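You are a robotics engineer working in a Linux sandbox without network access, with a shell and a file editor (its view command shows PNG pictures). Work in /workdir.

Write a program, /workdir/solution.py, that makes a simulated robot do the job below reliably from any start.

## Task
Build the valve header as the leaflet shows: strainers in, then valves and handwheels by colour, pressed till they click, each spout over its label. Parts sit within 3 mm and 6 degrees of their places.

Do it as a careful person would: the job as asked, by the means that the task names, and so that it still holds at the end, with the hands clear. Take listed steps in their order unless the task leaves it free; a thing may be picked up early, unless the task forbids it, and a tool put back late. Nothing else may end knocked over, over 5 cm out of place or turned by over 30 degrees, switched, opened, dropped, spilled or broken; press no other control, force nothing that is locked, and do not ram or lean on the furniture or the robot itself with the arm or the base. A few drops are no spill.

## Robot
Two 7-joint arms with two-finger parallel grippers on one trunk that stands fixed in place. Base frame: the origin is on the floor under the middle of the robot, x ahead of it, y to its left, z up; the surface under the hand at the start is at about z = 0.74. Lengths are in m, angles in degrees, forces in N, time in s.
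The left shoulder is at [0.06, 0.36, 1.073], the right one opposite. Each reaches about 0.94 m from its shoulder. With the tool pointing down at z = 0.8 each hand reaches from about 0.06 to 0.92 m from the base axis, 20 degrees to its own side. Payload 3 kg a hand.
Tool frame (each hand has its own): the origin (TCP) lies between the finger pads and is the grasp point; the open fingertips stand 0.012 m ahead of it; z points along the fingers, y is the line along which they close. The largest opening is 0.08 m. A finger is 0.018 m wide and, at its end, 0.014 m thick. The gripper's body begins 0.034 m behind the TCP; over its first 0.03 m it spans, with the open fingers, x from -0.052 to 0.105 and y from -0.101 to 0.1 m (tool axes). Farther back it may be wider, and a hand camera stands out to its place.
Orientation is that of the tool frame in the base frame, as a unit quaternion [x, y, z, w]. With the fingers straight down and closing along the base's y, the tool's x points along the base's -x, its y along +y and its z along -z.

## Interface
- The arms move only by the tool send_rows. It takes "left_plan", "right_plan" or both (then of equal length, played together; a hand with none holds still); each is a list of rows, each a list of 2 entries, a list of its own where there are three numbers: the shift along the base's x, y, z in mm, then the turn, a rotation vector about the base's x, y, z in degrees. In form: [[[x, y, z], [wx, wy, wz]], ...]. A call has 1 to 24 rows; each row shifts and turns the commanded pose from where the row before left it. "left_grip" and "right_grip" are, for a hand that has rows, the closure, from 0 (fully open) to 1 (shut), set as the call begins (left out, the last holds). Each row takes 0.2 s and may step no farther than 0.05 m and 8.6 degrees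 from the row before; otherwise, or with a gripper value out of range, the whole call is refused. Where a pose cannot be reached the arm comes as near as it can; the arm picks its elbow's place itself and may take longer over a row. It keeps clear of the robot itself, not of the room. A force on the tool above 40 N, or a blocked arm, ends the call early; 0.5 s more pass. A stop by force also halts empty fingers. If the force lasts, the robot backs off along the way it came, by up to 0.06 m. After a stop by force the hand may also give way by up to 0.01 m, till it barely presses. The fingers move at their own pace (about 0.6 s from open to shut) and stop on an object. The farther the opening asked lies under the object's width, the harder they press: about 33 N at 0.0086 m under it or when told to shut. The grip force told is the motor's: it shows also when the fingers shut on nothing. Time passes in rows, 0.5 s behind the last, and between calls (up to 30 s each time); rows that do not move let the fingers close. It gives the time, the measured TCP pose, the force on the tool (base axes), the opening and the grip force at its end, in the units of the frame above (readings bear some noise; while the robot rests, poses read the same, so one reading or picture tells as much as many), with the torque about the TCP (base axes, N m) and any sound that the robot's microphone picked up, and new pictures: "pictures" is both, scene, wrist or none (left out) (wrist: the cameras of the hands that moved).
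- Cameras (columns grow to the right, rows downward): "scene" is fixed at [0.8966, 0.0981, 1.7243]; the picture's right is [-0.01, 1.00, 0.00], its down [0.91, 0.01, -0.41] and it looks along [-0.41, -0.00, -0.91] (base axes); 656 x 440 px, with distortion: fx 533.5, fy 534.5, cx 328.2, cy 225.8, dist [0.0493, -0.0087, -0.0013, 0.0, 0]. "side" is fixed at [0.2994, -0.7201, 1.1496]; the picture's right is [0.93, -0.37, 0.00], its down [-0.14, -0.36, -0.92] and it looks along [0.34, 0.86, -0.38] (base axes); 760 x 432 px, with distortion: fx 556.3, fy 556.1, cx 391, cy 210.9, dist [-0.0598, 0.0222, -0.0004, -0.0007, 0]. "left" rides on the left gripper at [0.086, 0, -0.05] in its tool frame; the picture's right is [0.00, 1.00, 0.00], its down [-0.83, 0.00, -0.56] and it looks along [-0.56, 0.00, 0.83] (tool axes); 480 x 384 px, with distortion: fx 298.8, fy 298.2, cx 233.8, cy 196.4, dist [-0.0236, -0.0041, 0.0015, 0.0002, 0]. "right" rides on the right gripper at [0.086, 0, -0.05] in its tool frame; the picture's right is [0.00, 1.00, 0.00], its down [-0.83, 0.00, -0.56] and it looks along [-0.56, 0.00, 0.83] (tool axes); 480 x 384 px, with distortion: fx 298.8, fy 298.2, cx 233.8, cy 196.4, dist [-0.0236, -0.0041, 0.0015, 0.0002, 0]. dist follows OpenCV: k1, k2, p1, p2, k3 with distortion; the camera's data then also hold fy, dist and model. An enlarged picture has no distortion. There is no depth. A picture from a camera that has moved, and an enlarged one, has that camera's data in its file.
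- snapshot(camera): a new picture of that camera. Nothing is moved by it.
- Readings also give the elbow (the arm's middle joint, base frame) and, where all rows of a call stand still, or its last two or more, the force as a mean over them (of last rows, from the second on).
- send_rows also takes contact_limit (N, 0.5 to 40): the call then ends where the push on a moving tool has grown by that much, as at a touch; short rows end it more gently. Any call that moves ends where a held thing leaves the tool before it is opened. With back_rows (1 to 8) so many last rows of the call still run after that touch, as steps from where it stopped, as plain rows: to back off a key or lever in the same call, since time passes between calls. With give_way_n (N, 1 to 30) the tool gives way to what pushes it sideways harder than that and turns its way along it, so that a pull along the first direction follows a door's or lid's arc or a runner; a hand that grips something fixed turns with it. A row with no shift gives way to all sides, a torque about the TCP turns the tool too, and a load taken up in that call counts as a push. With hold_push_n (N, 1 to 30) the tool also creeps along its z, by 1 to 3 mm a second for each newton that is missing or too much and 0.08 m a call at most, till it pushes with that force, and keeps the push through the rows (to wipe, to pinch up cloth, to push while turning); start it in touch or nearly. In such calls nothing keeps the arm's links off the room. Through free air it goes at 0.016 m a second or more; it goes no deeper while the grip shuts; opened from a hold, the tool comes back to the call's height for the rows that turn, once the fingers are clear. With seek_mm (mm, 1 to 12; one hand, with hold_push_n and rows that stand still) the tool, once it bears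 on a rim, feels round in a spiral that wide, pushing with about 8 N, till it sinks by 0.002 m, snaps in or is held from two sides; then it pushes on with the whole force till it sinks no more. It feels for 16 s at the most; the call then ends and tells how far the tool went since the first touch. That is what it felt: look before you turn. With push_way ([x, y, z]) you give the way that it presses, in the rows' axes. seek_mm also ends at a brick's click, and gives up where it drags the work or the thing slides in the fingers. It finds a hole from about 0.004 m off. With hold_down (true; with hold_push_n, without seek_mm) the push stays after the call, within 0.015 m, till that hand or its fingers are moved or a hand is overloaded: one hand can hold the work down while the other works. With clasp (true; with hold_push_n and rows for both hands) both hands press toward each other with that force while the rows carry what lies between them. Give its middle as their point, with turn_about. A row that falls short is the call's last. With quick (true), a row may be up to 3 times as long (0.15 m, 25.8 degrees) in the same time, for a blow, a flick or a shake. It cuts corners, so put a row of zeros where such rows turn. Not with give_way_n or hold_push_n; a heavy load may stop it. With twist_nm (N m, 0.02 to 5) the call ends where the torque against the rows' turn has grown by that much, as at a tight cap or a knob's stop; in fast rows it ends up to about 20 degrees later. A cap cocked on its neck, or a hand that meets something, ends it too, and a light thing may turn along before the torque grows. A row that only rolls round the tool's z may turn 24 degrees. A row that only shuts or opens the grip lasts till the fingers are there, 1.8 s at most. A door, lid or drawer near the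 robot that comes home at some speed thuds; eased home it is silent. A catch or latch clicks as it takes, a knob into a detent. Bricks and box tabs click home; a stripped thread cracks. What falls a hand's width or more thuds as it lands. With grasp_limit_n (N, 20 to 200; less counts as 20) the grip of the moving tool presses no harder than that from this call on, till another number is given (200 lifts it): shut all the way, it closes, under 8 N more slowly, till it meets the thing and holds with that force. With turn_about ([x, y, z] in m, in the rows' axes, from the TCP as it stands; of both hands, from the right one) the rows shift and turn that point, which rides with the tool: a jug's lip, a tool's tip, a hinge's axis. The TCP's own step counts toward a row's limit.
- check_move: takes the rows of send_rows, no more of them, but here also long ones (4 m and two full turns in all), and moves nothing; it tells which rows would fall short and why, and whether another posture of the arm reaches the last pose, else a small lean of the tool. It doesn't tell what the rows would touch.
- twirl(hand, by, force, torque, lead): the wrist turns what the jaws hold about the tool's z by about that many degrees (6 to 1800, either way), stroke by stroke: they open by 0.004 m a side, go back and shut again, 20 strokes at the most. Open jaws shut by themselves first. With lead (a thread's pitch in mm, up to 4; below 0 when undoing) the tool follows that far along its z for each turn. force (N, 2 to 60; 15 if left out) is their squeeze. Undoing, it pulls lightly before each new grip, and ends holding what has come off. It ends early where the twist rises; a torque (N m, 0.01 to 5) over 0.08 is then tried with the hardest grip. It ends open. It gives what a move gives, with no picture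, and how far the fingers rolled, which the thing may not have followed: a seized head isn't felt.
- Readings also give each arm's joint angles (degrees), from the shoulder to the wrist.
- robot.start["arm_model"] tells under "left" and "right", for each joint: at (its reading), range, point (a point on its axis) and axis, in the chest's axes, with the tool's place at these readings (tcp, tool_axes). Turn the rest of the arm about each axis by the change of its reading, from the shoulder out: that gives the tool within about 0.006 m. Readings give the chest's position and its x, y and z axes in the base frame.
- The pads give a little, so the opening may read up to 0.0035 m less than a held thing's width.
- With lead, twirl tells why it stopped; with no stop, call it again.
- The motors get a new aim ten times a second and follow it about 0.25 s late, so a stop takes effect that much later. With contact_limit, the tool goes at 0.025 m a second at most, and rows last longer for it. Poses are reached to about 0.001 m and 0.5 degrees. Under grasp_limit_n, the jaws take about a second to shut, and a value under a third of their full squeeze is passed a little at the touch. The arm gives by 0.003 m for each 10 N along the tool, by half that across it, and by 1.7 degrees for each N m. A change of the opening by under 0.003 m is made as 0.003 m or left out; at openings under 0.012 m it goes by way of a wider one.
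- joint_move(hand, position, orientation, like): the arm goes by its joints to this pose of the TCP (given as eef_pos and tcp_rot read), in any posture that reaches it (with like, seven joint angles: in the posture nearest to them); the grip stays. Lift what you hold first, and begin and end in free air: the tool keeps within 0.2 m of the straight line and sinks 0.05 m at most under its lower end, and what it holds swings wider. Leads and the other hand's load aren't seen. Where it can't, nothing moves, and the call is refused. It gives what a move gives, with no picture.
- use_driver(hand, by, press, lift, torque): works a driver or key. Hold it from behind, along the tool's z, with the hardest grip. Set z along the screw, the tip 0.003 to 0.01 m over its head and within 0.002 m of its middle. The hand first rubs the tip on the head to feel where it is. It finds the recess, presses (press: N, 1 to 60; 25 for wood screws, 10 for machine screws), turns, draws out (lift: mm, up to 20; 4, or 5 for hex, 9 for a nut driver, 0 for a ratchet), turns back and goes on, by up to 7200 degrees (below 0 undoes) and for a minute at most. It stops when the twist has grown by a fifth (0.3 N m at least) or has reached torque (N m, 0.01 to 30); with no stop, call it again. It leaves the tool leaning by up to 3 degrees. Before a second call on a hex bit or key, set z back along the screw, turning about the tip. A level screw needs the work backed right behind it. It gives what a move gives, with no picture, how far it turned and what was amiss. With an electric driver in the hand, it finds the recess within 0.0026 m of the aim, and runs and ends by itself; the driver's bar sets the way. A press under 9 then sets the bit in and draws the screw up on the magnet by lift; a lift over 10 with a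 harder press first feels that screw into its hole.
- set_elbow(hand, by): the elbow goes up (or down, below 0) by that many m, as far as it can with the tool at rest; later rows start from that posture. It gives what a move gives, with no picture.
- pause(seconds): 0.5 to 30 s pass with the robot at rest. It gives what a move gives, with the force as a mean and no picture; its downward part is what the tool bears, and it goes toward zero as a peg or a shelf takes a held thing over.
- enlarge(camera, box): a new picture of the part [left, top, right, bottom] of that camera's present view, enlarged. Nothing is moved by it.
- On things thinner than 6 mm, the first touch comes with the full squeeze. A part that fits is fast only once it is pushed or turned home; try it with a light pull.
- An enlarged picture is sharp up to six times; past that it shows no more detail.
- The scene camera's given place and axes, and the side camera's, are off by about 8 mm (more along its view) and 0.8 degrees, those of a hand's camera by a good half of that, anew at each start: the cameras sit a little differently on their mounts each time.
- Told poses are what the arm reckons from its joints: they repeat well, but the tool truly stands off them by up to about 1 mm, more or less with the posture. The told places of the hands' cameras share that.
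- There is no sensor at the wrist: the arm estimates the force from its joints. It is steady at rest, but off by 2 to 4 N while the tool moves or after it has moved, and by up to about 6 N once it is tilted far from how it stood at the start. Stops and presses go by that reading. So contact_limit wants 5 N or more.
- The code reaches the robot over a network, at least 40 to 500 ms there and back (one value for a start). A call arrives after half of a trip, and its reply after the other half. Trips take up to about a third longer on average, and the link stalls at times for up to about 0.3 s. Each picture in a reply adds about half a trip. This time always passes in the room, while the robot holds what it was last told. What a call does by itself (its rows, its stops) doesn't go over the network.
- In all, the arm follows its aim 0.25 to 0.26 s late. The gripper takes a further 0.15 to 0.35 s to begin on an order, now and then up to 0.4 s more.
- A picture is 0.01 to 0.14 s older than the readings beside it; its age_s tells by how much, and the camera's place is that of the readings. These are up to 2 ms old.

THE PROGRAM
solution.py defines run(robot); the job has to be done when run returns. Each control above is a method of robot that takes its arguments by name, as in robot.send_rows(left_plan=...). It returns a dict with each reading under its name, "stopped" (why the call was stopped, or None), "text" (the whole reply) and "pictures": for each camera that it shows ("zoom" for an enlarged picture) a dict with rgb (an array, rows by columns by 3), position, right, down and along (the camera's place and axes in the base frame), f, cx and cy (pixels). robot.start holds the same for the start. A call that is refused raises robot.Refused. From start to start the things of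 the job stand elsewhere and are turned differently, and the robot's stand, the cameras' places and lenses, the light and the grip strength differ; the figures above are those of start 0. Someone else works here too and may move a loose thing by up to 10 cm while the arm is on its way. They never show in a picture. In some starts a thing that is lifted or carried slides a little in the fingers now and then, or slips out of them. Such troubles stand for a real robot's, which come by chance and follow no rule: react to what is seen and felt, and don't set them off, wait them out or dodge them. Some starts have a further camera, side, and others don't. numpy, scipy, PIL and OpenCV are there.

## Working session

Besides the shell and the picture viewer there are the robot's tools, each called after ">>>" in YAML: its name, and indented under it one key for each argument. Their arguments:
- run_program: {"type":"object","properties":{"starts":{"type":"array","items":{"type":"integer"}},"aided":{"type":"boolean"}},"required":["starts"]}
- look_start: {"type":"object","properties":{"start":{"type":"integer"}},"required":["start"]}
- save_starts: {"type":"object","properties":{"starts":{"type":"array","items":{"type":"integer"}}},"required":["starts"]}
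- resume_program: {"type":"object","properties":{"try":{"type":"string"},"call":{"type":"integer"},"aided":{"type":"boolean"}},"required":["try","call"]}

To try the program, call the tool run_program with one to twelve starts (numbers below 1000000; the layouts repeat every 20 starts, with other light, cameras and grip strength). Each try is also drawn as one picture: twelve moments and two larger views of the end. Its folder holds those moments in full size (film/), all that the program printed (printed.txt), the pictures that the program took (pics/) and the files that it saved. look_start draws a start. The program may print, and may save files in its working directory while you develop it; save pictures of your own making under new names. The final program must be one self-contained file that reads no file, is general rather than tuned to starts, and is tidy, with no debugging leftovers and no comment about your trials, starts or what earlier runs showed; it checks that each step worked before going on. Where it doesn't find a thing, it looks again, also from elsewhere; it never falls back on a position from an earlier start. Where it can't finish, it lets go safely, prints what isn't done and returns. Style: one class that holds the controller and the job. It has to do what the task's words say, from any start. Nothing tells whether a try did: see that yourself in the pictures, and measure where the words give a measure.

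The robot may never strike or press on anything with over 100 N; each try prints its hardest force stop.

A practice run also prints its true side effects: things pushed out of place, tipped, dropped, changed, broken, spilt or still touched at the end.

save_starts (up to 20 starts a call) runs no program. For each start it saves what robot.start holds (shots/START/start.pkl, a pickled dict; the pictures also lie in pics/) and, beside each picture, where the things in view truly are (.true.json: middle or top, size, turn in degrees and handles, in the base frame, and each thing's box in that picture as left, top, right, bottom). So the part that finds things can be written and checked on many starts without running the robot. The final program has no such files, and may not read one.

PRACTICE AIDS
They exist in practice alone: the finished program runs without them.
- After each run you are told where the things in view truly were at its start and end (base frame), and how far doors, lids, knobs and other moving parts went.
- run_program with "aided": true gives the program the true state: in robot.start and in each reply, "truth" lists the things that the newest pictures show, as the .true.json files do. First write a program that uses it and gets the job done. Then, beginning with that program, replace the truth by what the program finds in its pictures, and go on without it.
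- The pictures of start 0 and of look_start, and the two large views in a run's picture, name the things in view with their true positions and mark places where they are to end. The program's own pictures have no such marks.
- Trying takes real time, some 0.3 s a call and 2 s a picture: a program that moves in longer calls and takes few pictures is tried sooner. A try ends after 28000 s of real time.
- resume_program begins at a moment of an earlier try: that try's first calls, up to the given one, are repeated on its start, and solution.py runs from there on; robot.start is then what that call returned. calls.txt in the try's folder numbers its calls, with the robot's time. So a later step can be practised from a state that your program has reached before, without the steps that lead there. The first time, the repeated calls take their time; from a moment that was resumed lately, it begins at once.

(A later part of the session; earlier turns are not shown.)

>>> run_program:
  starts: [2,7,16,19]
  aided: true

```text
start 2: the program ran to its end; ended at 1477 s after 827 calls; force stops 0; side effects: none; picture: runs/040_start2/film.png
truly, at the start (base frame, m): copper header middle [0.617, 0.133, 0.778], turned -85.0 degrees; mesh strainer middle [0.681, -0.106, 0.764], turned -90.0 degrees; mesh strainer middle [0.681, -0.152, 0.764], turned -90.0 degrees; mesh strainer middle [0.681, -0.198, 0.764], turned -90.0 degrees; mesh strainer middle [0.681, -0.244, 0.764], turned -90.0 degrees; red push-fit valve middle [0.662, 0.385, 0.781], turned -90.0 degrees; red handwheel middle [0.623, -0.13, 0.753], turned -90.0 degrees; blue push-fit valve middle [0.572, 0.485, 0.781], turned -90.0 degrees; blue handwheel middle [0.557, -0.22, 0.753],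 turned -90.0 degrees; yellow push-fit valve middle [0.662, 0.485, 0.781], turned -90.0 degrees; yellow handwheel middle [0.623, -0.22, 0.753], turned -90.0 degrees; green push-fit valve middle [0.572, 0.385, 0.781], turned -90.0 degrees; green handwheel middle [0.557, -0.13, 0.753], turned -90.0 degrees; valve tray middle [0.615, 0.435, 0.747], turned -90.0 degrees; handwheel tray middle [0.615, -0.175, 0.747], turned -90.0 degrees; header leaflet middle [0.836, 0.12, 0.873], turned -92.0 degrees
truly, at the end (base frame, m): copper header middle [0.618, 0.133, 0.778], turned -85.0 degrees; mesh strainer middle [0.648, 0.015, 0.809], turned -85.0 degrees; mesh strainer middle [0.641, 0.095, 0.809], turned -85.0 degrees; mesh strainer middle [0.634, 0.174, 0.809], turned -87.0 degrees; mesh strainer middle [0.627, 0.253, 0.809], turned -84.0 degrees; red push-fit valve middle [0.619, 0.253, 0.825], turned -85.0 degrees; red handwheel middle [0.627, 0.254, 0.858], turned -85.0 degrees; blue push-fit valve middle [0.626, 0.174, 0.825], turned -85.0 degrees; blue handwheel middle [0.634, 0.174, 0.858], turned -85.0 degrees; yellow push-fit valve middle [0.633, 0.094, 0.825], turned -85.0 degrees; yellow handwheel middle [0.641, 0.094, 0.858], turned -84.0 degrees; green push-fit valve middle [0.64, 0.014, 0.825], turned -85.0 degrees; green handwheel middle [0.648, 0.015, 0.858], turned -86.0 degrees; valve tray middle [0.616, 0.435, 0.747], turned -90.0 degrees
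valve 2: the valve slipped out of the left hand
valve 4: the valve slipped out of the left hand
wheel 1: the wheel does not sit right
wheel 2: the wheel does not sit right
The header is built.
calls 827 time 1477 cpu 64

start 7: the program ran to its end; ended at 1491 s after 868 calls; force stops 0; side effects: none; picture: runs/040_start7/film.png
truly, at the start (base frame, m): copper header middle [0.658, 0.025, 0.778], turned -90.0 degrees; mesh strainer middle [0.731, -0.206, 0.764], turned -90.0 degrees; mesh strainer middle [0.731, -0.252, 0.764], turned -90.0 degrees; mesh strainer middle [0.731, -0.298, 0.764], turned -90.0 degrees; mesh strainer middle [0.731, -0.344, 0.764], turned -90.0 degrees; red push-fit valve middle [0.712, 0.285, 0.781], turned -90.0 degrees; red handwheel middle [0.673, -0.23, 0.753], turned -90.0 degrees; blue push-fit valve middle [0.622, 0.385, 0.781], turned -90.0 degrees; blue handwheel middle [0.607, -0.32, 0.753], turned -90.0 degrees; yellow push-fit valve middle [0.712, 0.385, 0.781], turned -90.0 degrees; yellow handwheel middle [0.673, -0.32, 0.753], turned -90.0 degrees; green push-fit valve middle [0.622, 0.285, 0.781], turned -90.0 degrees; green handwheel middle [0.607, -0.23, 0.753], turned -90.0 degrees; handwheel tray middle [0.665, -0.275, 0.747], turned -90.0 degrees; valve tray middle [0.665, 0.335, 0.747], turned -90.0 degrees; header leaflet middle [0.883, 0.005, 0.873], turned -91.0 degrees
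truly, at the end (base frame, m): copper header middle [0.658, 0.025, 0.778], turned -90.0 degrees; mesh strainer middle [0.678, -0.095, 0.809], turned -89.0 degrees; mesh strainer middle [0.678, -0.015, 0.809], turned -90.0 degrees; mesh strainer middle [0.678, 0.065, 0.809], turned -90.0 degrees; mesh strainer middle [0.679, 0.145, 0.809], turned -87.0 degrees; red push-fit valve middle [0.671, 0.145, 0.825], turned -90.0 degrees; red handwheel middle [0.679, 0.145, 0.858], turned -90.0 degrees; blue push-fit valve middle [0.67, 0.065, 0.825], turned -90.0 degrees; blue handwheel middle [0.678, 0.065, 0.858], turned -90.0 degrees; yellow push-fit valve middle [0.67, -0.015, 0.825], turned -90.0 degrees; yellow handwheel middle [0.678, -0.015, 0.858], turned -89.0 degrees; green push-fit valve middle [0.67, -0.095, 0.825], turned -90.0 degrees; green handwheel middle [0.678, -0.095, 0.858], turned -91.0 degrees; valve tray middle [0.666, 0.336, 0.747], turned -90.0 degrees
valve 1: the valve slipped out of the left hand
valve 3: the valve slipped out of the left hand
valve 4: the valve slipped out of the left hand
wheel 3: the wheel does not sit right
The header is built.
calls 868 time 1491 cpu 78

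start 16: the program ran to its end; ended at 1895 s after 966 calls; force stops 0; side effects: red valve was dropped, not set down; yellow valve was dropped, not set down; blue valve was dropped, not set down; picture: runs/040_start16/film.png
truly, at the start (base frame, m): copper header middle [0.67, 0.076, 0.778], turned -93.0 degrees; mesh strainer middle [0.731, -0.156, 0.764], turned -90.0 degrees; mesh strainer middle [0.731, -0.202, 0.764], turned -90.0 degrees; mesh strainer middle [0.731, -0.248, 0.764], turned -90.0 degrees; mesh strainer middle [0.731, -0.294, 0.764], turned -90.0 degrees; red push-fit valve middle [0.712, 0.335, 0.781], turned -90.0 degrees; red handwheel middle [0.673, -0.18, 0.753], turned -90.0 degrees; blue push-fit valve middle [0.622, 0.435, 0.781], turned -90.0 degrees; blue handwheel middle [0.607, -0.27, 0.753], turned -90.0 degrees; yellow push-fit valve middle [0.712, 0.435, 0.781], turned -90.0 degrees; yellow handwheel middle [0.673, -0.27, 0.753], turned -90.0 degrees; green push-fit valve middle [0.622, 0.335, 0.781], turned -90.0 degrees; green handwheel middle [0.607, -0.18, 0.753], turned -90.0 degrees; handwheel tray middle [0.665, -0.225, 0.747], turned -90.0 degrees; valve tray middle [0.665, 0.385, 0.747], turned -90.0 degrees; header leaflet middle [0.887, 0.088, 0.873], turned -90.0 degrees
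truly, at the end (base frame, m): copper header middle [0.67, 0.076, 0.778], turned -93.0 degrees; mesh strainer middle [0.685, -0.045, 0.809], turned -95.0 degrees; mesh strainer middle [0.688, 0.036, 0.809], turned -92.0 degrees; mesh strainer middle [0.691, 0.115, 0.809], turned -92.0 degrees; mesh strainer middle [0.695, 0.195, 0.809], turned -91.0 degrees; red push-fit valve middle [0.687, 0.195, 0.825], turned -92.0 degrees; red handwheel middle [0.695, 0.195, 0.858], turned -92.0 degrees; blue push-fit valve middle [0.683, 0.115, 0.825], turned -93.0 degrees; blue handwheel middle [0.691, 0.115, 0.858], turned -91.0 degrees; yellow push-fit valve middle [0.68, 0.035, 0.825], turned -93.0 degrees; yellow handwheel middle [0.688, 0.035, 0.858], turned -93.0 degrees; green push-fit valve middle [0.676, -0.044, 0.825], turned -93.0 degrees; green handwheel middle [0.684, -0.045, 0.858], turned -93.0 degrees; valve tray middle [0.666, 0.385, 0.747], turned -90.0 degrees
valve 1: the valve slipped out of the left hand
valve 2: the valve slipped out of the left hand
valve 3: the valve slipped out of the left hand
valve 4: the valve slipped out of the left hand
The header is built.
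calls 966 time 1895 cpu 72

start 19: the program ran to its end; ended at 1533 s after 861 calls; force stops 0; side effects: none; picture: runs/040_start19/film.png
truly, at the start (base frame, m): copper header middle [0.675, 0.035, 0.778], turned -83.0 degrees; mesh strainer middle [0.732, -0.216, 0.764], turned -98.0 degrees; mesh strainer middle [0.725, -0.262, 0.764], turned -98.0 degrees; mesh strainer middle [0.719, -0.307, 0.764], turned -98.0 degrees; mesh strainer middle [0.712, -0.353, 0.764], turned -98.0 degrees; red push-fit valve middle [0.712, 0.285, 0.781], turned -90.0 degrees; red handwheel middle [0.671, -0.231, 0.753], turned -98.0 degrees; blue push-fit valve middle [0.622, 0.385, 0.781], turned -90.0 degrees; blue handwheel middle [0.593, -0.311, 0.753], turned -98.0 degrees; yellow push-fit valve middle [0.712, 0.385, 0.781], turned -90.0 degrees; yellow handwheel middle [0.658, -0.32, 0.753], turned -98.0 degrees; green push-fit valve middle [0.622, 0.285, 0.781], turned -90.0 degrees; green handwheel middle [0.606, -0.222, 0.753], turned -98.0 degrees; handwheel tray middle [0.657, -0.275, 0.747], turned -98.0 degrees; valve tray middle [0.665, 0.335, 0.747], turned -90.0 degrees
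truly, at the end (base frame, m): copper header middle [0.675, 0.035, 0.778], turned -83.0 degrees; mesh strainer middle [0.709, -0.082, 0.809], turned -85.0 degrees; mesh strainer middle [0.7, -0.002, 0.809], turned -114.0 degrees; mesh strainer middle [0.691, 0.077, 0.809], turned -118.0 degrees; mesh strainer middle [0.682, 0.156, 0.809], turned -95.0 degrees; red push-fit valve middle [0.673, 0.155, 0.825], turned -83.0 degrees; red handwheel middle [0.681, 0.156, 0.858], turned -82.0 degrees; blue push-fit valve middle [0.683, 0.076, 0.825], turned -83.0 degrees; blue handwheel middle [0.691, 0.077, 0.858], turned -84.0 degrees; yellow push-fit valve middle [0.692, -0.004, 0.825], turned -83.0 degrees; yellow handwheel middle [0.7, -0.003, 0.858], turned -82.0 degrees; green push-fit valve middle [0.701, -0.083, 0.825], turned -83.0 degrees; green handwheel middle [0.709, -0.082, 0.858], turned -80.0 degrees; valve tray middle [0.66, 0.34, 0.747], turned -89.0 degrees
valve 1: the valve slipped out of the left hand
valve 3: the valve slipped out of the left hand
valve 4: the valve slipped out of the left hand
wheel 1: the wheel does not sit right
wheel 3: the wheel does not sit right
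wheel 4: the wheel slipped out of the right hand
The header is built.
calls 861 time 1533 cpu 48
```

```bash
cd /workdir; grep -h "DROP\|LIES\|JOINT\|thud\|PRINT" runs/040_start16/log.txt | sed 's/ Q .*//' | cut -c1-130; echo; grep -h "DROP" runs/040_start{2,7,19}/log.txt | cut -c1-80; echo; grep -h -A14 "put_down" runs/040_start16/log.txt | grep "DOWN\|stopped\| w 5[0-9]\| w 6[0-9]\| w 7[0-9]" | sed 's/ Q .*//' | cut -c1-120 | head -50
```

```text
[213 p62]       l 3 643.5 237.0 898.5 yaw -0.5 pitch 0.1 F 0.3 -1.9 0.5 w 55.9 thud 
[214 p62] DROP valve green 643.4 237.1 898.6 r -0.1 0.1 -0.6
[216 p63]    LIES green push-fit valve 617 213 764 tilt 91 yaw -2.0
[218 p63] PRINT valve 1: the valve slipped out of the left hand
[319 p104] JOINT left -7 -20 -21 146 -9 52 -21 429.7 557.7 1019.9
[380 p114]       l 3 712.2 340.2 926.4 yaw -0.3 pitch -0.3 F -0.7 -1.4 0.7 w 55.9 thud 
[381 p114] DROP valve yellow 712.2 340.1 926.6 r -0.3 -0.5 -0.5
[383 p115]    LIES yellow push-fit valve 662 400 760 tilt 90 yaw -81.0
[385 p115] PRINT valve 2: the valve slipped out of the left hand
[495 p143]       l 3 632.2 416.4 927.3 yaw 3.6 pitch -0.2 F 2.3 -0.8 -0.5 w 55.9 thud 
[496 p143] DROP valve blue 632.2 416.3 927.3 r -0.0 -0.2 3.6
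[498 p144]    LIES blue push-fit valve 638 387 760 tilt 90 yaw 49.0
[500 p144] PRINT valve 3: the valve slipped out of the left hand
[607 p168] DROP valve red 697.8 200.7 927.1 r 0.0 -0.2 -2.6
[609 p169]    LIES red push-fit valve 710 273 768 tilt 86 yaw -168.0
[611 p169] PRINT valve 4: the valve slipped out of the left hand
[842 p225] JOINT left -6 -20 -21 146 -9 52 -21 430.2 558.1 1019.6
[966 p248] PRINT The header is built.
[966 p248] PRINT calls 966 time 1895 cpu 72

[258 p71] DROP valve yellow 656.5 303.3 926.7 r -0.1 -0.5 2.3
[447 p134] DROP valve red 670.4 384.7 903.6 r 0.0 -0.2 -0.2
[187 p57] DROP valve green 651.9 108.4 900.7 r -0.1 0.0 -0.0
[408 p148] DROP valve blue 646.2 277.1 928.3 r -0.2 0.0 -0.1
[521 p175] DROP valve red 719.9 285.9 875.3 r 0.0 0.0 -0.1
[197 p63] DROP valve green 534.6 116.9 895.3 r 0.1 0.2 -1.1
[342 p96] DROP valve blue 631.1 386.8 904.0 r 0.0 -0.1 -0.3
[453 p122] DROP valve red 715.7 266.1 926.9 r 0.2 0.1 0.9

[98 p33]   DOWN 474.1 37.8 776.0 yaw 1 pitch -0 part tilt 0
[101 p35]   DOWN 474.1 37.8 775.9 yaw 1 pitch -0 part tilt 0
[105 p35]       r 12 474.2 37.6 775.7 yaw 0.7 pitch -0.2 F -0.9 0.0 1.5 w 16.1  stopped in row 8 (right hand): the force
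[155 p47]   DOWN 474.1 37.8 775.7 yaw 1 pitch -0 part tilt 0
[158 p49]   DOWN 474.1 37.8 775.7 yaw 1 pitch -0 part tilt 0
[162 p49]       r 12 474.8 38.1 775.5 yaw 1.1 pitch -0.2 F -2.1 -0.3 3.0 w 16.1  stopped in row 8 (right hand): the forc
[240 p76]   DOWN 474.1 37.8 765.6 yaw -133 pitch 32 part tilt 87
[244 p78]   DOWN 474.1 37.8 766.4 yaw -133 pitch 32 part tilt 87
[248 p78]       l 12 474.0 37.8 769.5 yaw -132.9 pitch 32.0 F 1.7 -0.8 -1.6 w 35.6  stopped in row 6 (left hand): the fo
[249 p78]       l 1 474.0 37.7 769.6 yaw -132.9 pitch 32.0 F 1.7 -1.3 -0.5 w 55.6  
[250 p78]       l 9 452.3 15.1 820.3 yaw -132.9 pitch 32.0 F 2.0 -2.0 -0.3 w 55.6  
[264 p83]   DOWN 474.1 37.8 762.1 yaw -133 pitch 54 part tilt 8
[267 p85]   DOWN 474.1 37.8 762.3 yaw -133 pitch 54 part tilt 9
[271 p85]       l 12 474.6 37.5 762.0 yaw -133.0 pitch 53.9 F 1.3 -0.4 -0.3 w 36.4  stopped in row 8 (left hand): the fo
[272 p85]       l 1 474.6 37.5 762.0 yaw -133.0 pitch 53.9 F 1.3 -0.4 1.2 w 55.4  
[273 p85]       l 9 440.8 2.4 797.3 yaw -133.0 pitch 53.9 F 1.3 -0.3 -0.4 w 55.4  
[274 p85]       l 24 431.6 466.0 994.0 yaw -20.6 pitch 6.3 F -0.5 -2.2 -1.2 w 55.4  
[275 p85]       l 8 429.9 558.3 1020.1 yaw 0.1 pitch 0.2 F 0.4 -2.3 0.0 w 55.4  
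[306 p102]   DOWN 474.1 37.8 787.2 yaw -133 pitch -36 part tilt 3
[310 p104]   DOWN 474.1 37.8 790.1 yaw -133 pitch -36 part tilt 7
[314 p104]       l 12 475.1 37.7 787.0 yaw -132.8 pitch -36.1 F 0.3 -3.3 1.7 w 35.1  stopped in row 10 (left hand): the 
[315 p104]       l 1 474.2 37.8 787.2 yaw -132.8 pitch -36.1 F 0.9 -2.5 1.9 w 56.9  
[316 p104]       l 9 497.7 64.1 835.9 yaw -132.8 pitch -36.0 F 0.7 -2.4 1.3 w 56.9  
[317 p104]       l 24 435.7 514.2 1006.2 yaw -11.8 pitch -2.1 F 0.4 -2.7 -0.1 w 56.9  
[403 p124]   DOWN 474.1 37.8 762.2 yaw -133 pitch 4 part tilt 87
[407 p126]   DOWN 474.1 37.8 761.8 yaw -133 pitch 4 part tilt 87
[411 p126]       l 12 474.3 38.4 761.6 yaw -133.1 pitch 4.0 F 1.4 -2.4 -0.4 w 36.1  stopped in row 8 (left hand): the fo
[412 p126]       l 1 474.3 38.3 761.6 yaw -133.1 pitch 4.0 F 1.4 -2.4 -0.6 w 56.2  
[413 p126]       l 9 471.5 35.1 822.0 yaw -133.1 pitch 4.0 F 0.7 -1.6 -0.9 w 56.2  
[426 p130]   DOWN 474.1 37.8 761.3 yaw -133 pitch 54 part tilt 8
[429 p132]   DOWN 474.1 37.8 761.2 yaw -133 pitch 54 part tilt 9
[433 p132]       l 12 474.2 36.9 762.0 yaw -132.7 pitch 54.2 F 1.9 -1.2 0.3 w 36.4  stopped in row 8 (left hand): the fo
[434 p132]       l 1 474.6 38.1 761.8 yaw -132.7 pitch 54.2 F 1.9 -1.4 -0.1 w 56.4  
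[435 p132]       l 8 441.2 1.9 797.0 yaw -132.7 pitch 54.2 F 0.8 -1.4 -1.9 w 56.4  
[436 p132]       l 24 473.6 36.8 895.2 yaw -60.3 pitch -0.4 F 1.4 -4.0 0.2 w 56.4  
[437 p132]       l 5 473.4 36.7 854.4 yaw -60.4 pitch -0.4 F 0.0 -2.7 0.0 w 56.4  
[515 p150]   DOWN 474.1 37.8 761.8 yaw 47 pitch -2 part tilt 87
[518 p152]   DOWN 474.1 37.8 760.4 yaw 47 pitch -2 part tilt 88
[522 p152]       l 12 474.6 38.5 760.1 yaw 47.1 pitch -1.9 F 1.9 -1.0 -1.3 w 36.4  stopped in row 7 (left hand): the for
[523 p152]       l 1 474.5 38.4 759.7 yaw 47.1 pitch -1.9 F 2.3 -0.7 0.3 w 56.4  
[524 p152]       l 8 472.8 36.6 820.3 yaw 47.2 pitch -1.9 F 1.3 -2.7 -0.1 w 56.4  
[538 p156]   DOWN 474.1 37.8 760.5 yaw -133 pitch 54 part tilt 8
[541 p158]   DOWN 474.1 37.8 760.5 yaw -133 pitch 54 part tilt 8
[545 p158]       l 12 473.7 37.2 760.6 yaw -132.9 pitch 53.9 F 1.5 -1.0 -1.5 w 36.7  stopped in row 9 (left hand): the f
[546 p158]       l 1 473.8 37.3 760.2 yaw -132.9 pitch 53.9 F 1.4 -0.6 -0.4 w 55.6  
[547 p158]       l 9 440.9 1.7 795.4 yaw -132.9 pitch 53.9 F 0.8 -3.3 -0.9 w 55.6  
[548 p158]       l 24 472.6 36.5 895.9 yaw 156.5 pitch 0.7 F 0.6 -2.3 -0.3 w 55.6  
[549 p158]       l 6 473.6 37.1 854.4 yaw 156.0 pitch 0.1 F 1.7 -2.5 0.0 w 55.6  
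[633 p182]   DOWN 474.1 37.8 769.7 yaw -43 pitch -0 part tilt 90
[634 p182]       l 20 474.6 38.2 922.8 yaw -42.8 pitch 0.2 F 2.7 -2.0 -1.3 w 72.0  
```

```bash
cd /workdir && ./build.sh final && wc -l solution.py && awk 'length>120' solution.py | wc -l && cat build.sh && python3 -m py_compile solution.py && echo ok && (python3 -m pyflakes solution.py || true)
```

```text
1568 solution.py
1568 solution.py
0
#!/bin/bash
cd /workdir
if [ "$1" = final ]; then cat src/a_vision.py src/b_job.py > solution.py; else cat src/a_vision.py src/b_job.py src/z_dev.py > solution.py; fi
python3 -m py_compile solution.py && wc -l solution.py
ok
python3.13: No module named pyflakes
```

```bash
cd /workdir && sed -n 1,420p src/a_vision.py
```

```text
"""Builds the valve header: strainers into the ports, then valves and handwheels by colour.

Things are found by matching their outlines to the edges in the hand cameras' pictures.
Lengths are in mm and angles in degrees; a pose is a 4 x 4 matrix in the base frame.
A part's frame has its origin in the middle of its foot and z along its axis; a valve's spout
points along -x. The header's frame lies on the table under the row of ports, with y along
that row and the labels toward -x.
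"""
from contextlib import suppress
from types import SimpleNamespace

import cv2
import numpy as np
from scipy.spatial.transform import Rotation

TABLE = 740.0
FLOORS = (0.0, 5.0, 11.0)                      # the table, a tray's floor and the header's plate
PORT_Y = (-120.0, -40.0, 40.0, 120.0)
PORT_TOP = 76.0
LABEL_X, LABEL_Z, LABEL_SIZE = -58.0, 11.2, (30.0, 60.0)
TRAY_SIZE, TRAY_RIM, TRAY_WALL = np.array((190.0, 200.0)), 14.0, 3.0
HUES = {"red": (-25, 11, 0.42), "yellow": (35, 68, 0.52),      # from, to, least saturation
        "green": (85, 170, 0.25), "blue": (195, 250, 0.3)}
MATERIALS = {"strainer": {"not steel": (0, 360, 0.45)}, "valve": {"brass": (29, 60, 0.52)}, "wheel": HUES}

# Turned shapes. A ring is an edge: radius, height, slopes of the normals of the two faces that
# meet in it, number of samples. A flank is a cylinder's silhouette: radius, from, to, samples.
PROFILES = {
    "strainer": dict(rings=[(6.95, 38, 45, 90, 24), (8.5, 1.9, -45, 0, 18), (6.95, 0, -90, -45, 12)],
                     flanks=[(8.5, 4, 35, 10)],
                     stripes=[(8.55, z, 0, 0, 12) for z in range(7, 32, 3)]),
    "valve": dict(rings=[(18.25, 0, -90, 0, 36), (18.25, 14.3, 0, 0, 30), (17.96, 51.7, 0, 41, 36),
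                         (10.95, 59.75, 41, 90, 18), (2.8, 71.35, 45, 90, 8)],
                  flanks=[(18.25, 1, 13, 3), (17.82, 16, 37, 6), (17.96, 39, 51, 4), (3.96, 62, 69, 3)]),
    "wheel": dict(rings=[(19.5, 0, -90, 0, 44), (19.5, 14.5, 0, 76, 52)], flanks=[]),
    "spout": dict(rings=[(5.4, 34, 78, 90, 20), (8.0, 34, 30, 90, 14)], flanks=[(9.0, 24, 32, 4)]),
    "port": dict(rings=[(9.07, 74.7, 90, 90, 20), (12.4, 76, 0, 90, 20)], flanks=[(12.4, 54, 73, 4)]),
}
SPOUT_Z = 43.5
PAD = SimpleNamespace(half=8.84, thick=9.53, back=-5.0, front=10.1)
SURE = 0.55                                    # a match this good is taken for the thing
FINGERTIP = 12.0
SHOULDERS = {"left": (60.0, 360.0), "right": (60.0, -360.0)}
LEAST_REACH, EASY_REACH, FULL_REACH = 380.0, 770.0, 790.0
SWIVELS = (-105.0, 190.0)                      # how far a hand turns its camera outward from facing its shoulder
TIPPING = 95.0                                 # the swivel at which it can pitch farthest

# taper: heights and the radii there; grip: the TCP's height over the foot of a standing part;
# holds: the heights at which a fallen one may be taken; width: the opening that a good grip reads;
# rim and seat: the foot's height over the table where it starts to go in and where it is home;
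# push and press: the most force (N) used to get it there, in the fingers and under their tips;
# rests: the tilts at which a fallen part is looked for, each with the range and step of its heading.
PARTS = {
    "strainer": SimpleNamespace(
        height=38.0, taper=((0, 38), (8.5, 8.5)), grip=35.5, holds=(7, 19, 28), width=16.3, opening=32.0,
        rim=76.0, seat=50.0, push=7.0, press=7.0, rests=[(90, 180, 10), (62, 360, 20)]),
    "valve": SimpleNamespace(
        height=71.4, taper=((52, 60, 61), (18.25, 11, 4)), grip=45.0, holds=(12, 19, 45), width=36.0, opening=56.0,
        rim=88.0, seat=49.0, push=33.0, press=33.0,
        rests=[(0, 1, 1), (15, 360, 60), (38, 360, 30), (65, 360, 20), (90, 360, 12), (110, 360, 20)]),
    "wheel": SimpleNamespace(
        height=17.0, taper=((14.5, 17), (20, 6)), grip=14.5, holds=(7, 16), width=38.0, opening=49.0,
        rim=120.5, seat=109.0, push=10.0, press=33.0, rests=[(0, 1, 1), (28, 360, 45), (60, 360, 30), (90, 180, 15)]),
}


# ---------------------------------------------------------------- geometry

def frame(shift=(0, 0, 0), turn=(0, 0, 0)):
    """Pose (or array of poses) from a shift and a rotation vector."""
    shift, turn = np.broadcast_arrays(np.asarray(shift, float), np.asarray(turn, float))
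    pose = np.zeros(shift.shape[:-1] + (4, 4))
    rotation = Rotation.from_rotvec(np.radians(turn.reshape(-1, 3))).as_matrix()
    pose[..., :3, :3] = rotation.reshape(shift.shape[:-1] + (3, 3))
    pose[..., :3, 3] = shift
    pose[..., 3, 3] = 1
    return pose


def inverse(pose):
    return np.linalg.inv(pose)


def turned(pose, vectors):
    return vectors @ np.swapaxes(pose[..., :3, :3], -1, -2)


def placed(pose, points):
    return turned(pose, points) + pose[..., None, :3, 3]


def turn_of(pose):
    return Rotation.from_matrix(pose[:3, :3]).as_rotvec(degrees=True)


def yaw_of(pose):
    return np.degrees(np.arctan2(-pose[0, 1], pose[1, 1]))


def tilt_of(pose):
    return np.degrees(np.arccos(np.clip(pose[2, 2], -1, 1)))


def wrapped(angle, period=360):
    return (angle + period / 2) % period - period / 2


def raised(pose, height):
    return frame((0, 0, height)) @ pose


def levelled(pose):
    return frame(pose[:3, 3], (0, 0, yaw_of(pose)))


def apart(a, b):
    """Distance of two poses, seen from above."""
    return np.linalg.norm(a[:2, 3] - b[:2, 3])


def close_to(a, b, distance, angle):
    return apart(a, b) < distance and np.linalg.norm(turn_of(inverse(a) @ b)) < angle


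def grid(*axes):
    return np.stack(np.meshgrid(*axes, indexing="ij"), -1).reshape(-1, len(axes))


# ---------------------------------------------------------------- outlines
# An outline is a function of the eye's places (B x 3, in the thing's frame). It gives
# B x N x 8: point, tangent, whether it is seen, and whether it is a dark line, not a step.

def samples(points, tangents, seen, stripe=False):
    out = np.empty(seen.shape + (8,), np.float32)
    out[..., :3], out[..., 3:6], out[..., 6], out[..., 7] = points, tangents, seen, stripe
    return out


def lathe(name, eye):
    profile = PROFILES[name]
    bearing = np.arctan2(eye[:, 1], eye[:, 0])[:, None]
    distance, height = np.hypot(eye[:, 0], eye[:, 1])[:, None], eye[:, 2:]
    pieces = []
    for key in ("rings", "stripes"):
        for radius, z, below, above, count in profile.get(key, ()):
            angle = (np.arange(count) + 0.5) * 2 * np.pi / count
            ahead = distance * np.cos(angle) - radius
            seen = np.any([ahead * np.cos(s) + (height - z) * np.sin(s) > 0.05 * distance
                           for s in np.radians([below, above])], axis=0)
            c, s = np.cos(bearing + angle), np.sin(bearing + angle)
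            pieces.append(samples(np.stack([radius * c, radius * s, np.full_like(c, z)], -1),
                                  np.stack([-s, c, 0 * c], -1), seen, key == "stripes"))
    for radius, low, high, count in profile["flanks"]:
        angle = bearing + np.repeat([-1, 1], count) * np.arccos(radius / np.maximum(distance, radius))
        z = np.broadcast_to(np.tile(np.linspace(low, high, count), 2), angle.shape)
        pieces.append(samples(np.stack([radius * np.cos(angle), radius * np.sin(angle), z], -1),
                              (0, 0, 1), np.broadcast_to(distance > 2 * radius, angle.shape)))
    return np.concatenate(pieces, 1)


def lathe_at(name, pose, eye):
    out = lathe(name, placed(inverse(pose), eye))
    out[..., :3], out[..., 3:6] = placed(pose, out[..., :3]), turned(pose, out[..., 3:6])
    return out


def rectangle(size, middle):
    """The ends of a level rectangle's four sides."""
    corners = np.array([(-1, -1, 0), (1, -1, 0), (1, 1, 0), (-1, 1, 0)]) * (*size, 0) / 2 + middle
    return [corners[[k - 1, k]] for k in range(4)]


def segments(ends, count, eye):
    ends = np.asarray(ends, float)
    along = ends[:, 1] - ends[:, 0]
    points = ends[:, None, 0] + along[:, None] * np.linspace(0.1, 0.9, count)[:, None]
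    tangents = np.repeat(along / np.linalg.norm(along, axis=1, keepdims=True), count, 0)
    return samples(points.reshape(-1, 3), tangents, np.ones((len(eye), len(tangents)), bool))


def shaded(out, eye, balls):
    """Marks as unseen what lies behind the given balls (x, y, z, radius)."""
    rays = eye[:, None] - out[..., :3]
    rays /= np.linalg.norm(rays, axis=-1, keepdims=True)
    for *centre, radius in balls:
        offset = centre - out[..., :3]
        along = (offset * rays).sum(-1)
        out[..., 6] *= (along < 0) | ((offset ** 2).sum(-1) - along ** 2 > radius ** 2)
    return out


def strainer_outline(eye):
    return lathe("strainer", eye)


def sunk_strainer_outline(eye):
    out = lathe("strainer", eye)
    out[..., 6] *= out[..., 2] > PORT_TOP - PARTS["strainer"].seat + 1
    return out


def wheel_outline(eye):
    return lathe("wheel", eye)


def valve_body_outline(eye):
    return lathe("valve", eye)


def valve_outline(eye):
    spout = lathe_at("spout", frame((0, 0, SPOUT_Z), (0, -90, 0)), eye)
    body = shaded(lathe("valve", eye), eye, [(-24, 0, SPOUT_Z, 9.5), (-30, 0, SPOUT_Z, 9.5), (0, 0, 67, 2.5)])
    return np.concatenate([body, shaded(spout, eye, [(0, 0, 25, 18), (0, 0, 43, 18)])], 1)


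def header_outline(bare):
    """Outline of the labels and of the ports with the given numbers."""
    edges = [side for y in PORT_Y for side in rectangle(LABEL_SIZE, (LABEL_X, y, LABEL_Z))]
    return lambda eye: np.concatenate(
        [segments(edges, 9, eye)] + [lathe_at("port", frame((0, PORT_Y[k], 0)), eye) for k in bare], 1)


def tray_outline(eye):
    """Both edges of the rim's top, and the rim's foot on the side that faces the eye."""
    pieces = []
    for size, floor, outward in ((TRAY_SIZE, FLOORS[0], 1), (TRAY_SIZE - 2 * TRAY_WALL, FLOORS[1], -1)):
        foot = segments(rectangle(size, (0, 0, floor)), 14, eye)
        foot[..., 6] = outward * ((eye[:, None] - foot[..., :3]) * np.cross(foot[..., 3:6], (0, 0, 1))).sum(-1) > 40
        pieces += [foot, segments(rectangle(size, (0, 0, TRAY_RIM)), 14, eye)]
    return np.concatenate(pieces, 1)


def pads_outline(opening):
    """Edges of the finger pads in the tool's frame."""
    edges = []
    for side in (-1, 1):
        inner, outer = side * (opening / 2 + 1.5), side * (opening / 2 + PAD.thick)
        edges += [[(PAD.half, outer, PAD.front), (PAD.half, outer, PAD.back)],
                  [(PAD.half, inner, PAD.front), (PAD.half, outer, PAD.front)],
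                  [(PAD.half, inner, PAD.back), (PAD.half, outer, PAD.back)],
                  [(-PAD.half, inner, PAD.back), (-PAD.half, outer - side, PAD.back)]]
    return lambda eye: segments(edges, 10, eye)


OUTLINES = {"strainer": strainer_outline, "valve": valve_outline, "wheel": wheel_outline}
BODIES = dict(OUTLINES, valve=valve_body_outline)
SEATED = dict(OUTLINES, strainer=sunk_strainer_outline)


# ---------------------------------------------------------------- pictures

def told_pose(picture):
    u, _, v = np.linalg.svd(np.array([picture["right"], picture["down"], picture["along"]]).T)
    pose = frame(np.asarray(picture["position"]) * 1000)
    pose[:3, :3] = u @ v
    return pose


def make_view(picture, pose, zoom=1.0):
    """A picture with its lens, its camera's pose and what the searches need of it."""
    rgb = np.asarray(picture["rgb"]).astype(np.float32)
    smooth = cv2.GaussianBlur(rgb, (0, 0), 0.7)
    gx, gy = (cv2.Sobel(smooth, -1, dx, 1 - dx) / 8 for dx in (1, 0))
    tensor = np.dstack([(gx * gx - gy * gy).sum(2), (2 * gx * gy).sum(2), (gx * gx + gy * gy).sum(2)])
    return SimpleNamespace(
        pose=pose, zoom=zoom, image=smooth, tensor=tensor, fields={},
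        noise=max(float(np.sqrt(np.percentile(tensor[..., 2], 35))), 1.0),
        free=np.ones(rgb.shape[:2], np.uint8), size=np.array(rgb.shape[1::-1]),
        focal=np.array([picture["f"], picture.get("fy", picture["f"])]),
        centre=np.array([picture["cx"], picture["cy"]]) - 0.5,
        dist=np.asarray(picture.get("dist", np.zeros(5)), float))


def to_pixels(view, points):
    """Pixels of points given in the camera's frame."""
    depth = np.maximum(points[..., 2], 5)
    x, y = np.clip(points[..., 0] / depth, -1.5, 1.5), np.clip(points[..., 1] / depth, -1.5, 1.5)
    k1, k2, p1, p2, k3 = map(float, view.dist)
    r = x * x + y * y
    gain = 1 + r * (k1 + r * (k2 + r * k3))
    return np.stack([x * gain + 2 * p1 * x * y + p2 * (r + 2 * x * x),
                     y * gain + p1 * (r + 2 * y * y) + 2 * p2 * x * y], -1) * view.focal + view.centre


def project(view, points):
    return to_pixels(view, placed(inverse(view.pose), np.atleast_2d(points)))


def on_level(view, pixels, z):
    """Where the pixels' rays meet the level z."""
    lens = np.array([[view.focal[0], 0, view.centre[0]], [0, view.focal[1], view.centre[1]], [0, 0, 1]])
    flat = cv2.undistortPoints(np.asarray(pixels, float).reshape(-1, 1, 2), lens, view.dist)[:, 0]
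    rays = turned(view.pose, np.c_[flat, np.ones(len(flat))])
    return view.pose[:3, 3] + rays * ((z - view.pose[2, 3]) / np.minimum(rays[:, 2], -0.05))[:, None]


def cover(view, points):
    """Marks the picture as hidden where the hull of these points lies."""
    hull = cv2.convexHull(np.round(project(view, points)).astype(np.int32))
    cv2.fillConvexPoly(view.free, hull, 0)
    cv2.polylines(view.free, [hull], True, 0, 6)


def pixel_index(view, pixels):
    """Row and column of the pixels, and whether each is in the picture and not hidden."""
    inside = np.all((pixels > 2) & (pixels < view.size - 3), -1)
    column, row = np.moveaxis(np.clip(pixels + 0.5, 0, view.size - 1).astype(np.int32), -1, 0)
    return row, column, inside & (view.free[row, column] > 0)


def colour_masks(rgb, hues=HUES):
    hue, saturation, value = np.moveaxis(cv2.cvtColor(rgb.astype(np.float32) / 255, cv2.COLOR_RGB2HSV), -1, 0)
    return {name: ((hue - low) % 360 < high - low) & (saturation > least) & (value > 0.08)
            for name, (low, high, least) in hues.items()}


def likeness(view, kind, pixels):
    """How far the picture around each pixel looks like the part's material, from 0 to 1:
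    coloured for a wheel, brass for a valve, pale and finely lined for a strainer."""
    mask = np.any(list(colour_masks(view.image, MATERIALS[kind]).values()), axis=0)
    if kind == "strainer":
        shade = np.log(view.image.mean(2) + 20)
        lines = cv2.GaussianBlur(np.abs(shade - cv2.GaussianBlur(shade, (0, 0), 1.2)), (0, 0), 1)
        mask = ~mask & (lines > 2 * np.median(lines))
    row, column, _ = pixel_index(view, pixels)
    share = cv2.GaussianBlur(mask.astype(np.float32), (0, 0), 5 if kind == "strainer" else 7)[row, column]
    return share ** 2 if kind == "strainer" else np.minimum(share / 0.6, 1)


def colour_shares(view, points, seen=True):
    """Share of each colour among those of the points that the picture shows."""
    row, column, shown = pixel_index(view, project(view, points))
    shown &= seen
    if shown.sum() < 4:
        return dict.fromkeys(HUES, 0.0)
    return {name: mask.mean() for name, mask in colour_masks(view.image[row[shown], column[shown]][None]).items()}


# ---------------------------------------------------------------- matching outlines to edges

def drawn(view, outline, poses):
    """The outline at each pose: its samples, their pixels and their directions in the picture."""
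    in_camera = inverse(view.pose) @ poses
    out = outline(inverse(in_camera)[:, :3, 3])
    in_camera = in_camera.astype(np.float32)
    points = placed(in_camera, out[..., :3])
    pixels = to_pixels(view, points)
    along = to_pixels(view, points + 0.2 * turned(in_camera, out[..., 3:6])) - pixels
    return out, pixels, along / (np.linalg.norm(along, axis=-1, keepdims=True) + 1e-9)


def match(view, outline, poses, blur=1.0, least_shown=0.6, slides=((0, 0),)):
    """How well the picture's edges run along the outline at each pose: about 0 by chance, 1 at best.
    With slides (pixels), each pose gets one score for each of them."""
    if blur not in view.fields:
        tensor = cv2.GaussianBlur(view.tensor, (0, 0), 0.6)
        field = tensor[..., :2] / (tensor[..., 2:] + (2.2 * view.noise) ** 2)
        view.fields[blur] = cv2.GaussianBlur(field, (0, 0), blur)
    scores = []
    for batch in np.array_split(poses, len(poses) * len(slides) // 1500 + 1):
        out, pixels, along = drawn(view, outline, batch)
        cosine, sine = along[..., 1] ** 2 - along[..., 0] ** 2, -2 * along.prod(-1)
        row, column, shown = pixel_index(view, pixels + np.asarray(slides)[:, None, None])
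        field, used = view.fields[blur][row, column], out[..., 6] * shown
        agree = ((field[..., 0] * cosine + field[..., 1] * sine) * used).sum(-1)
        scores.append(agree / np.maximum(used.sum(-1), least_shown * out[..., 6].sum(-1) + 1))
    return np.concatenate(scores, 1).T.ravel()


def nearest_edges(view, outline, pose, span):
    """For the outline's seen points, the edge within span pixels across it: points, edges, normals."""
    out, pixels, along = (a[0] for a in drawn(view, outline, pose[None]))
    keep = (out[:, 6] > 0) & pixel_index(view, pixels)[2]
    out, pixels, along = out[keep], pixels[keep], along[keep]
    if not len(out):
        return np.zeros((0, 3)), np.zeros((0, 2)), np.zeros((0, 2))
    normals = along[:, ::-1] * (-1, 1)
    steps = np.arange(-span - 3, span + 3.01, 0.5)
    across = 0
    for slide in (-1.2, 0, 1.2):
        at = (pixels + slide * along)[:, None] + steps[:, None] * normals[:, None]
        across = across + cv2.remap(view.image, at.astype(np.float32), None, cv2.INTER_CUBIC,
                                    borderMode=cv2.BORDER_REPLICATE) / 3
    step = np.linalg.norm(across[:, 6:-2] - across[:, 2:-6], axis=2) / 2
    line = (across[:, 8:] + across[:, :-8] - 2 * across[:, 4:-4]).mean(2) / 2
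    strength, steps = np.where(out[:, 7:] > 0, line, step), steps[5:-5]
    before, middle, after = strength[:, :-2], strength[:, 1:-1], strength[:, 2:]
    peaks = (middle >= before) & (middle > after) & (middle > 2 * view.noise)
    merit = peaks * np.sqrt(np.abs(middle)) * np.exp(-(steps / span) ** 2)
    best = np.arange(len(out)), merit.argmax(1)
    found = peaks[best]
    offset = steps[best[1]] + 0.25 * (before - after)[best] / np.minimum((before - 2 * middle + after)[best], -1e-6)
    return out[found, :3], (pixels + offset[:, None] * normals)[found], normals[found]


def pull(view, outline, pose, span, nudges):
    """Normal equations for the parameters of nudges, which are poses in the camera's frame:
    the present one, then one for a step of 0.01 in each parameter."""
    points, edges, normals = nearest_edges(view, outline, pose, span * view.zoom ** 0.6)
    errors = ((to_pixels(view, placed(nudges, points)) - edges) * normals).sum(-1) / view.zoom ** 0.6
    slopes = (errors[1:] - errors[0]) / 0.01
    weights = 1 / (1 + (errors[0] / max(span / 3, 0.4)) ** 2) ** 2
    return (slopes * weights) @ slopes.T, (slopes * weights) @ errors[0]


def nudged(values):
    values = values + np.vstack([np.zeros(6), 0.01 * np.eye(6)])
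    return frame(values[:, :3], values[:, 3:])


def refine(views, outline, pose, spread, spans=(4, 3, 3, 2, 2, 1.5, 1.5, 1.5), pivot=None):
    """Fits the outline to the edges. spread is how far it may shift along and turn about
    the axes of the pivot, which is its own pose unless another is given."""
    values, prior = np.zeros(6), 1 / np.square(spread)
    before = pose if pivot is None else pivot
    after = inverse(before) @ pose
    for span in spans:
        poses = before @ nudged(values) @ after
        matrix, vector = np.diag(prior), prior * values
        for view in views:
```

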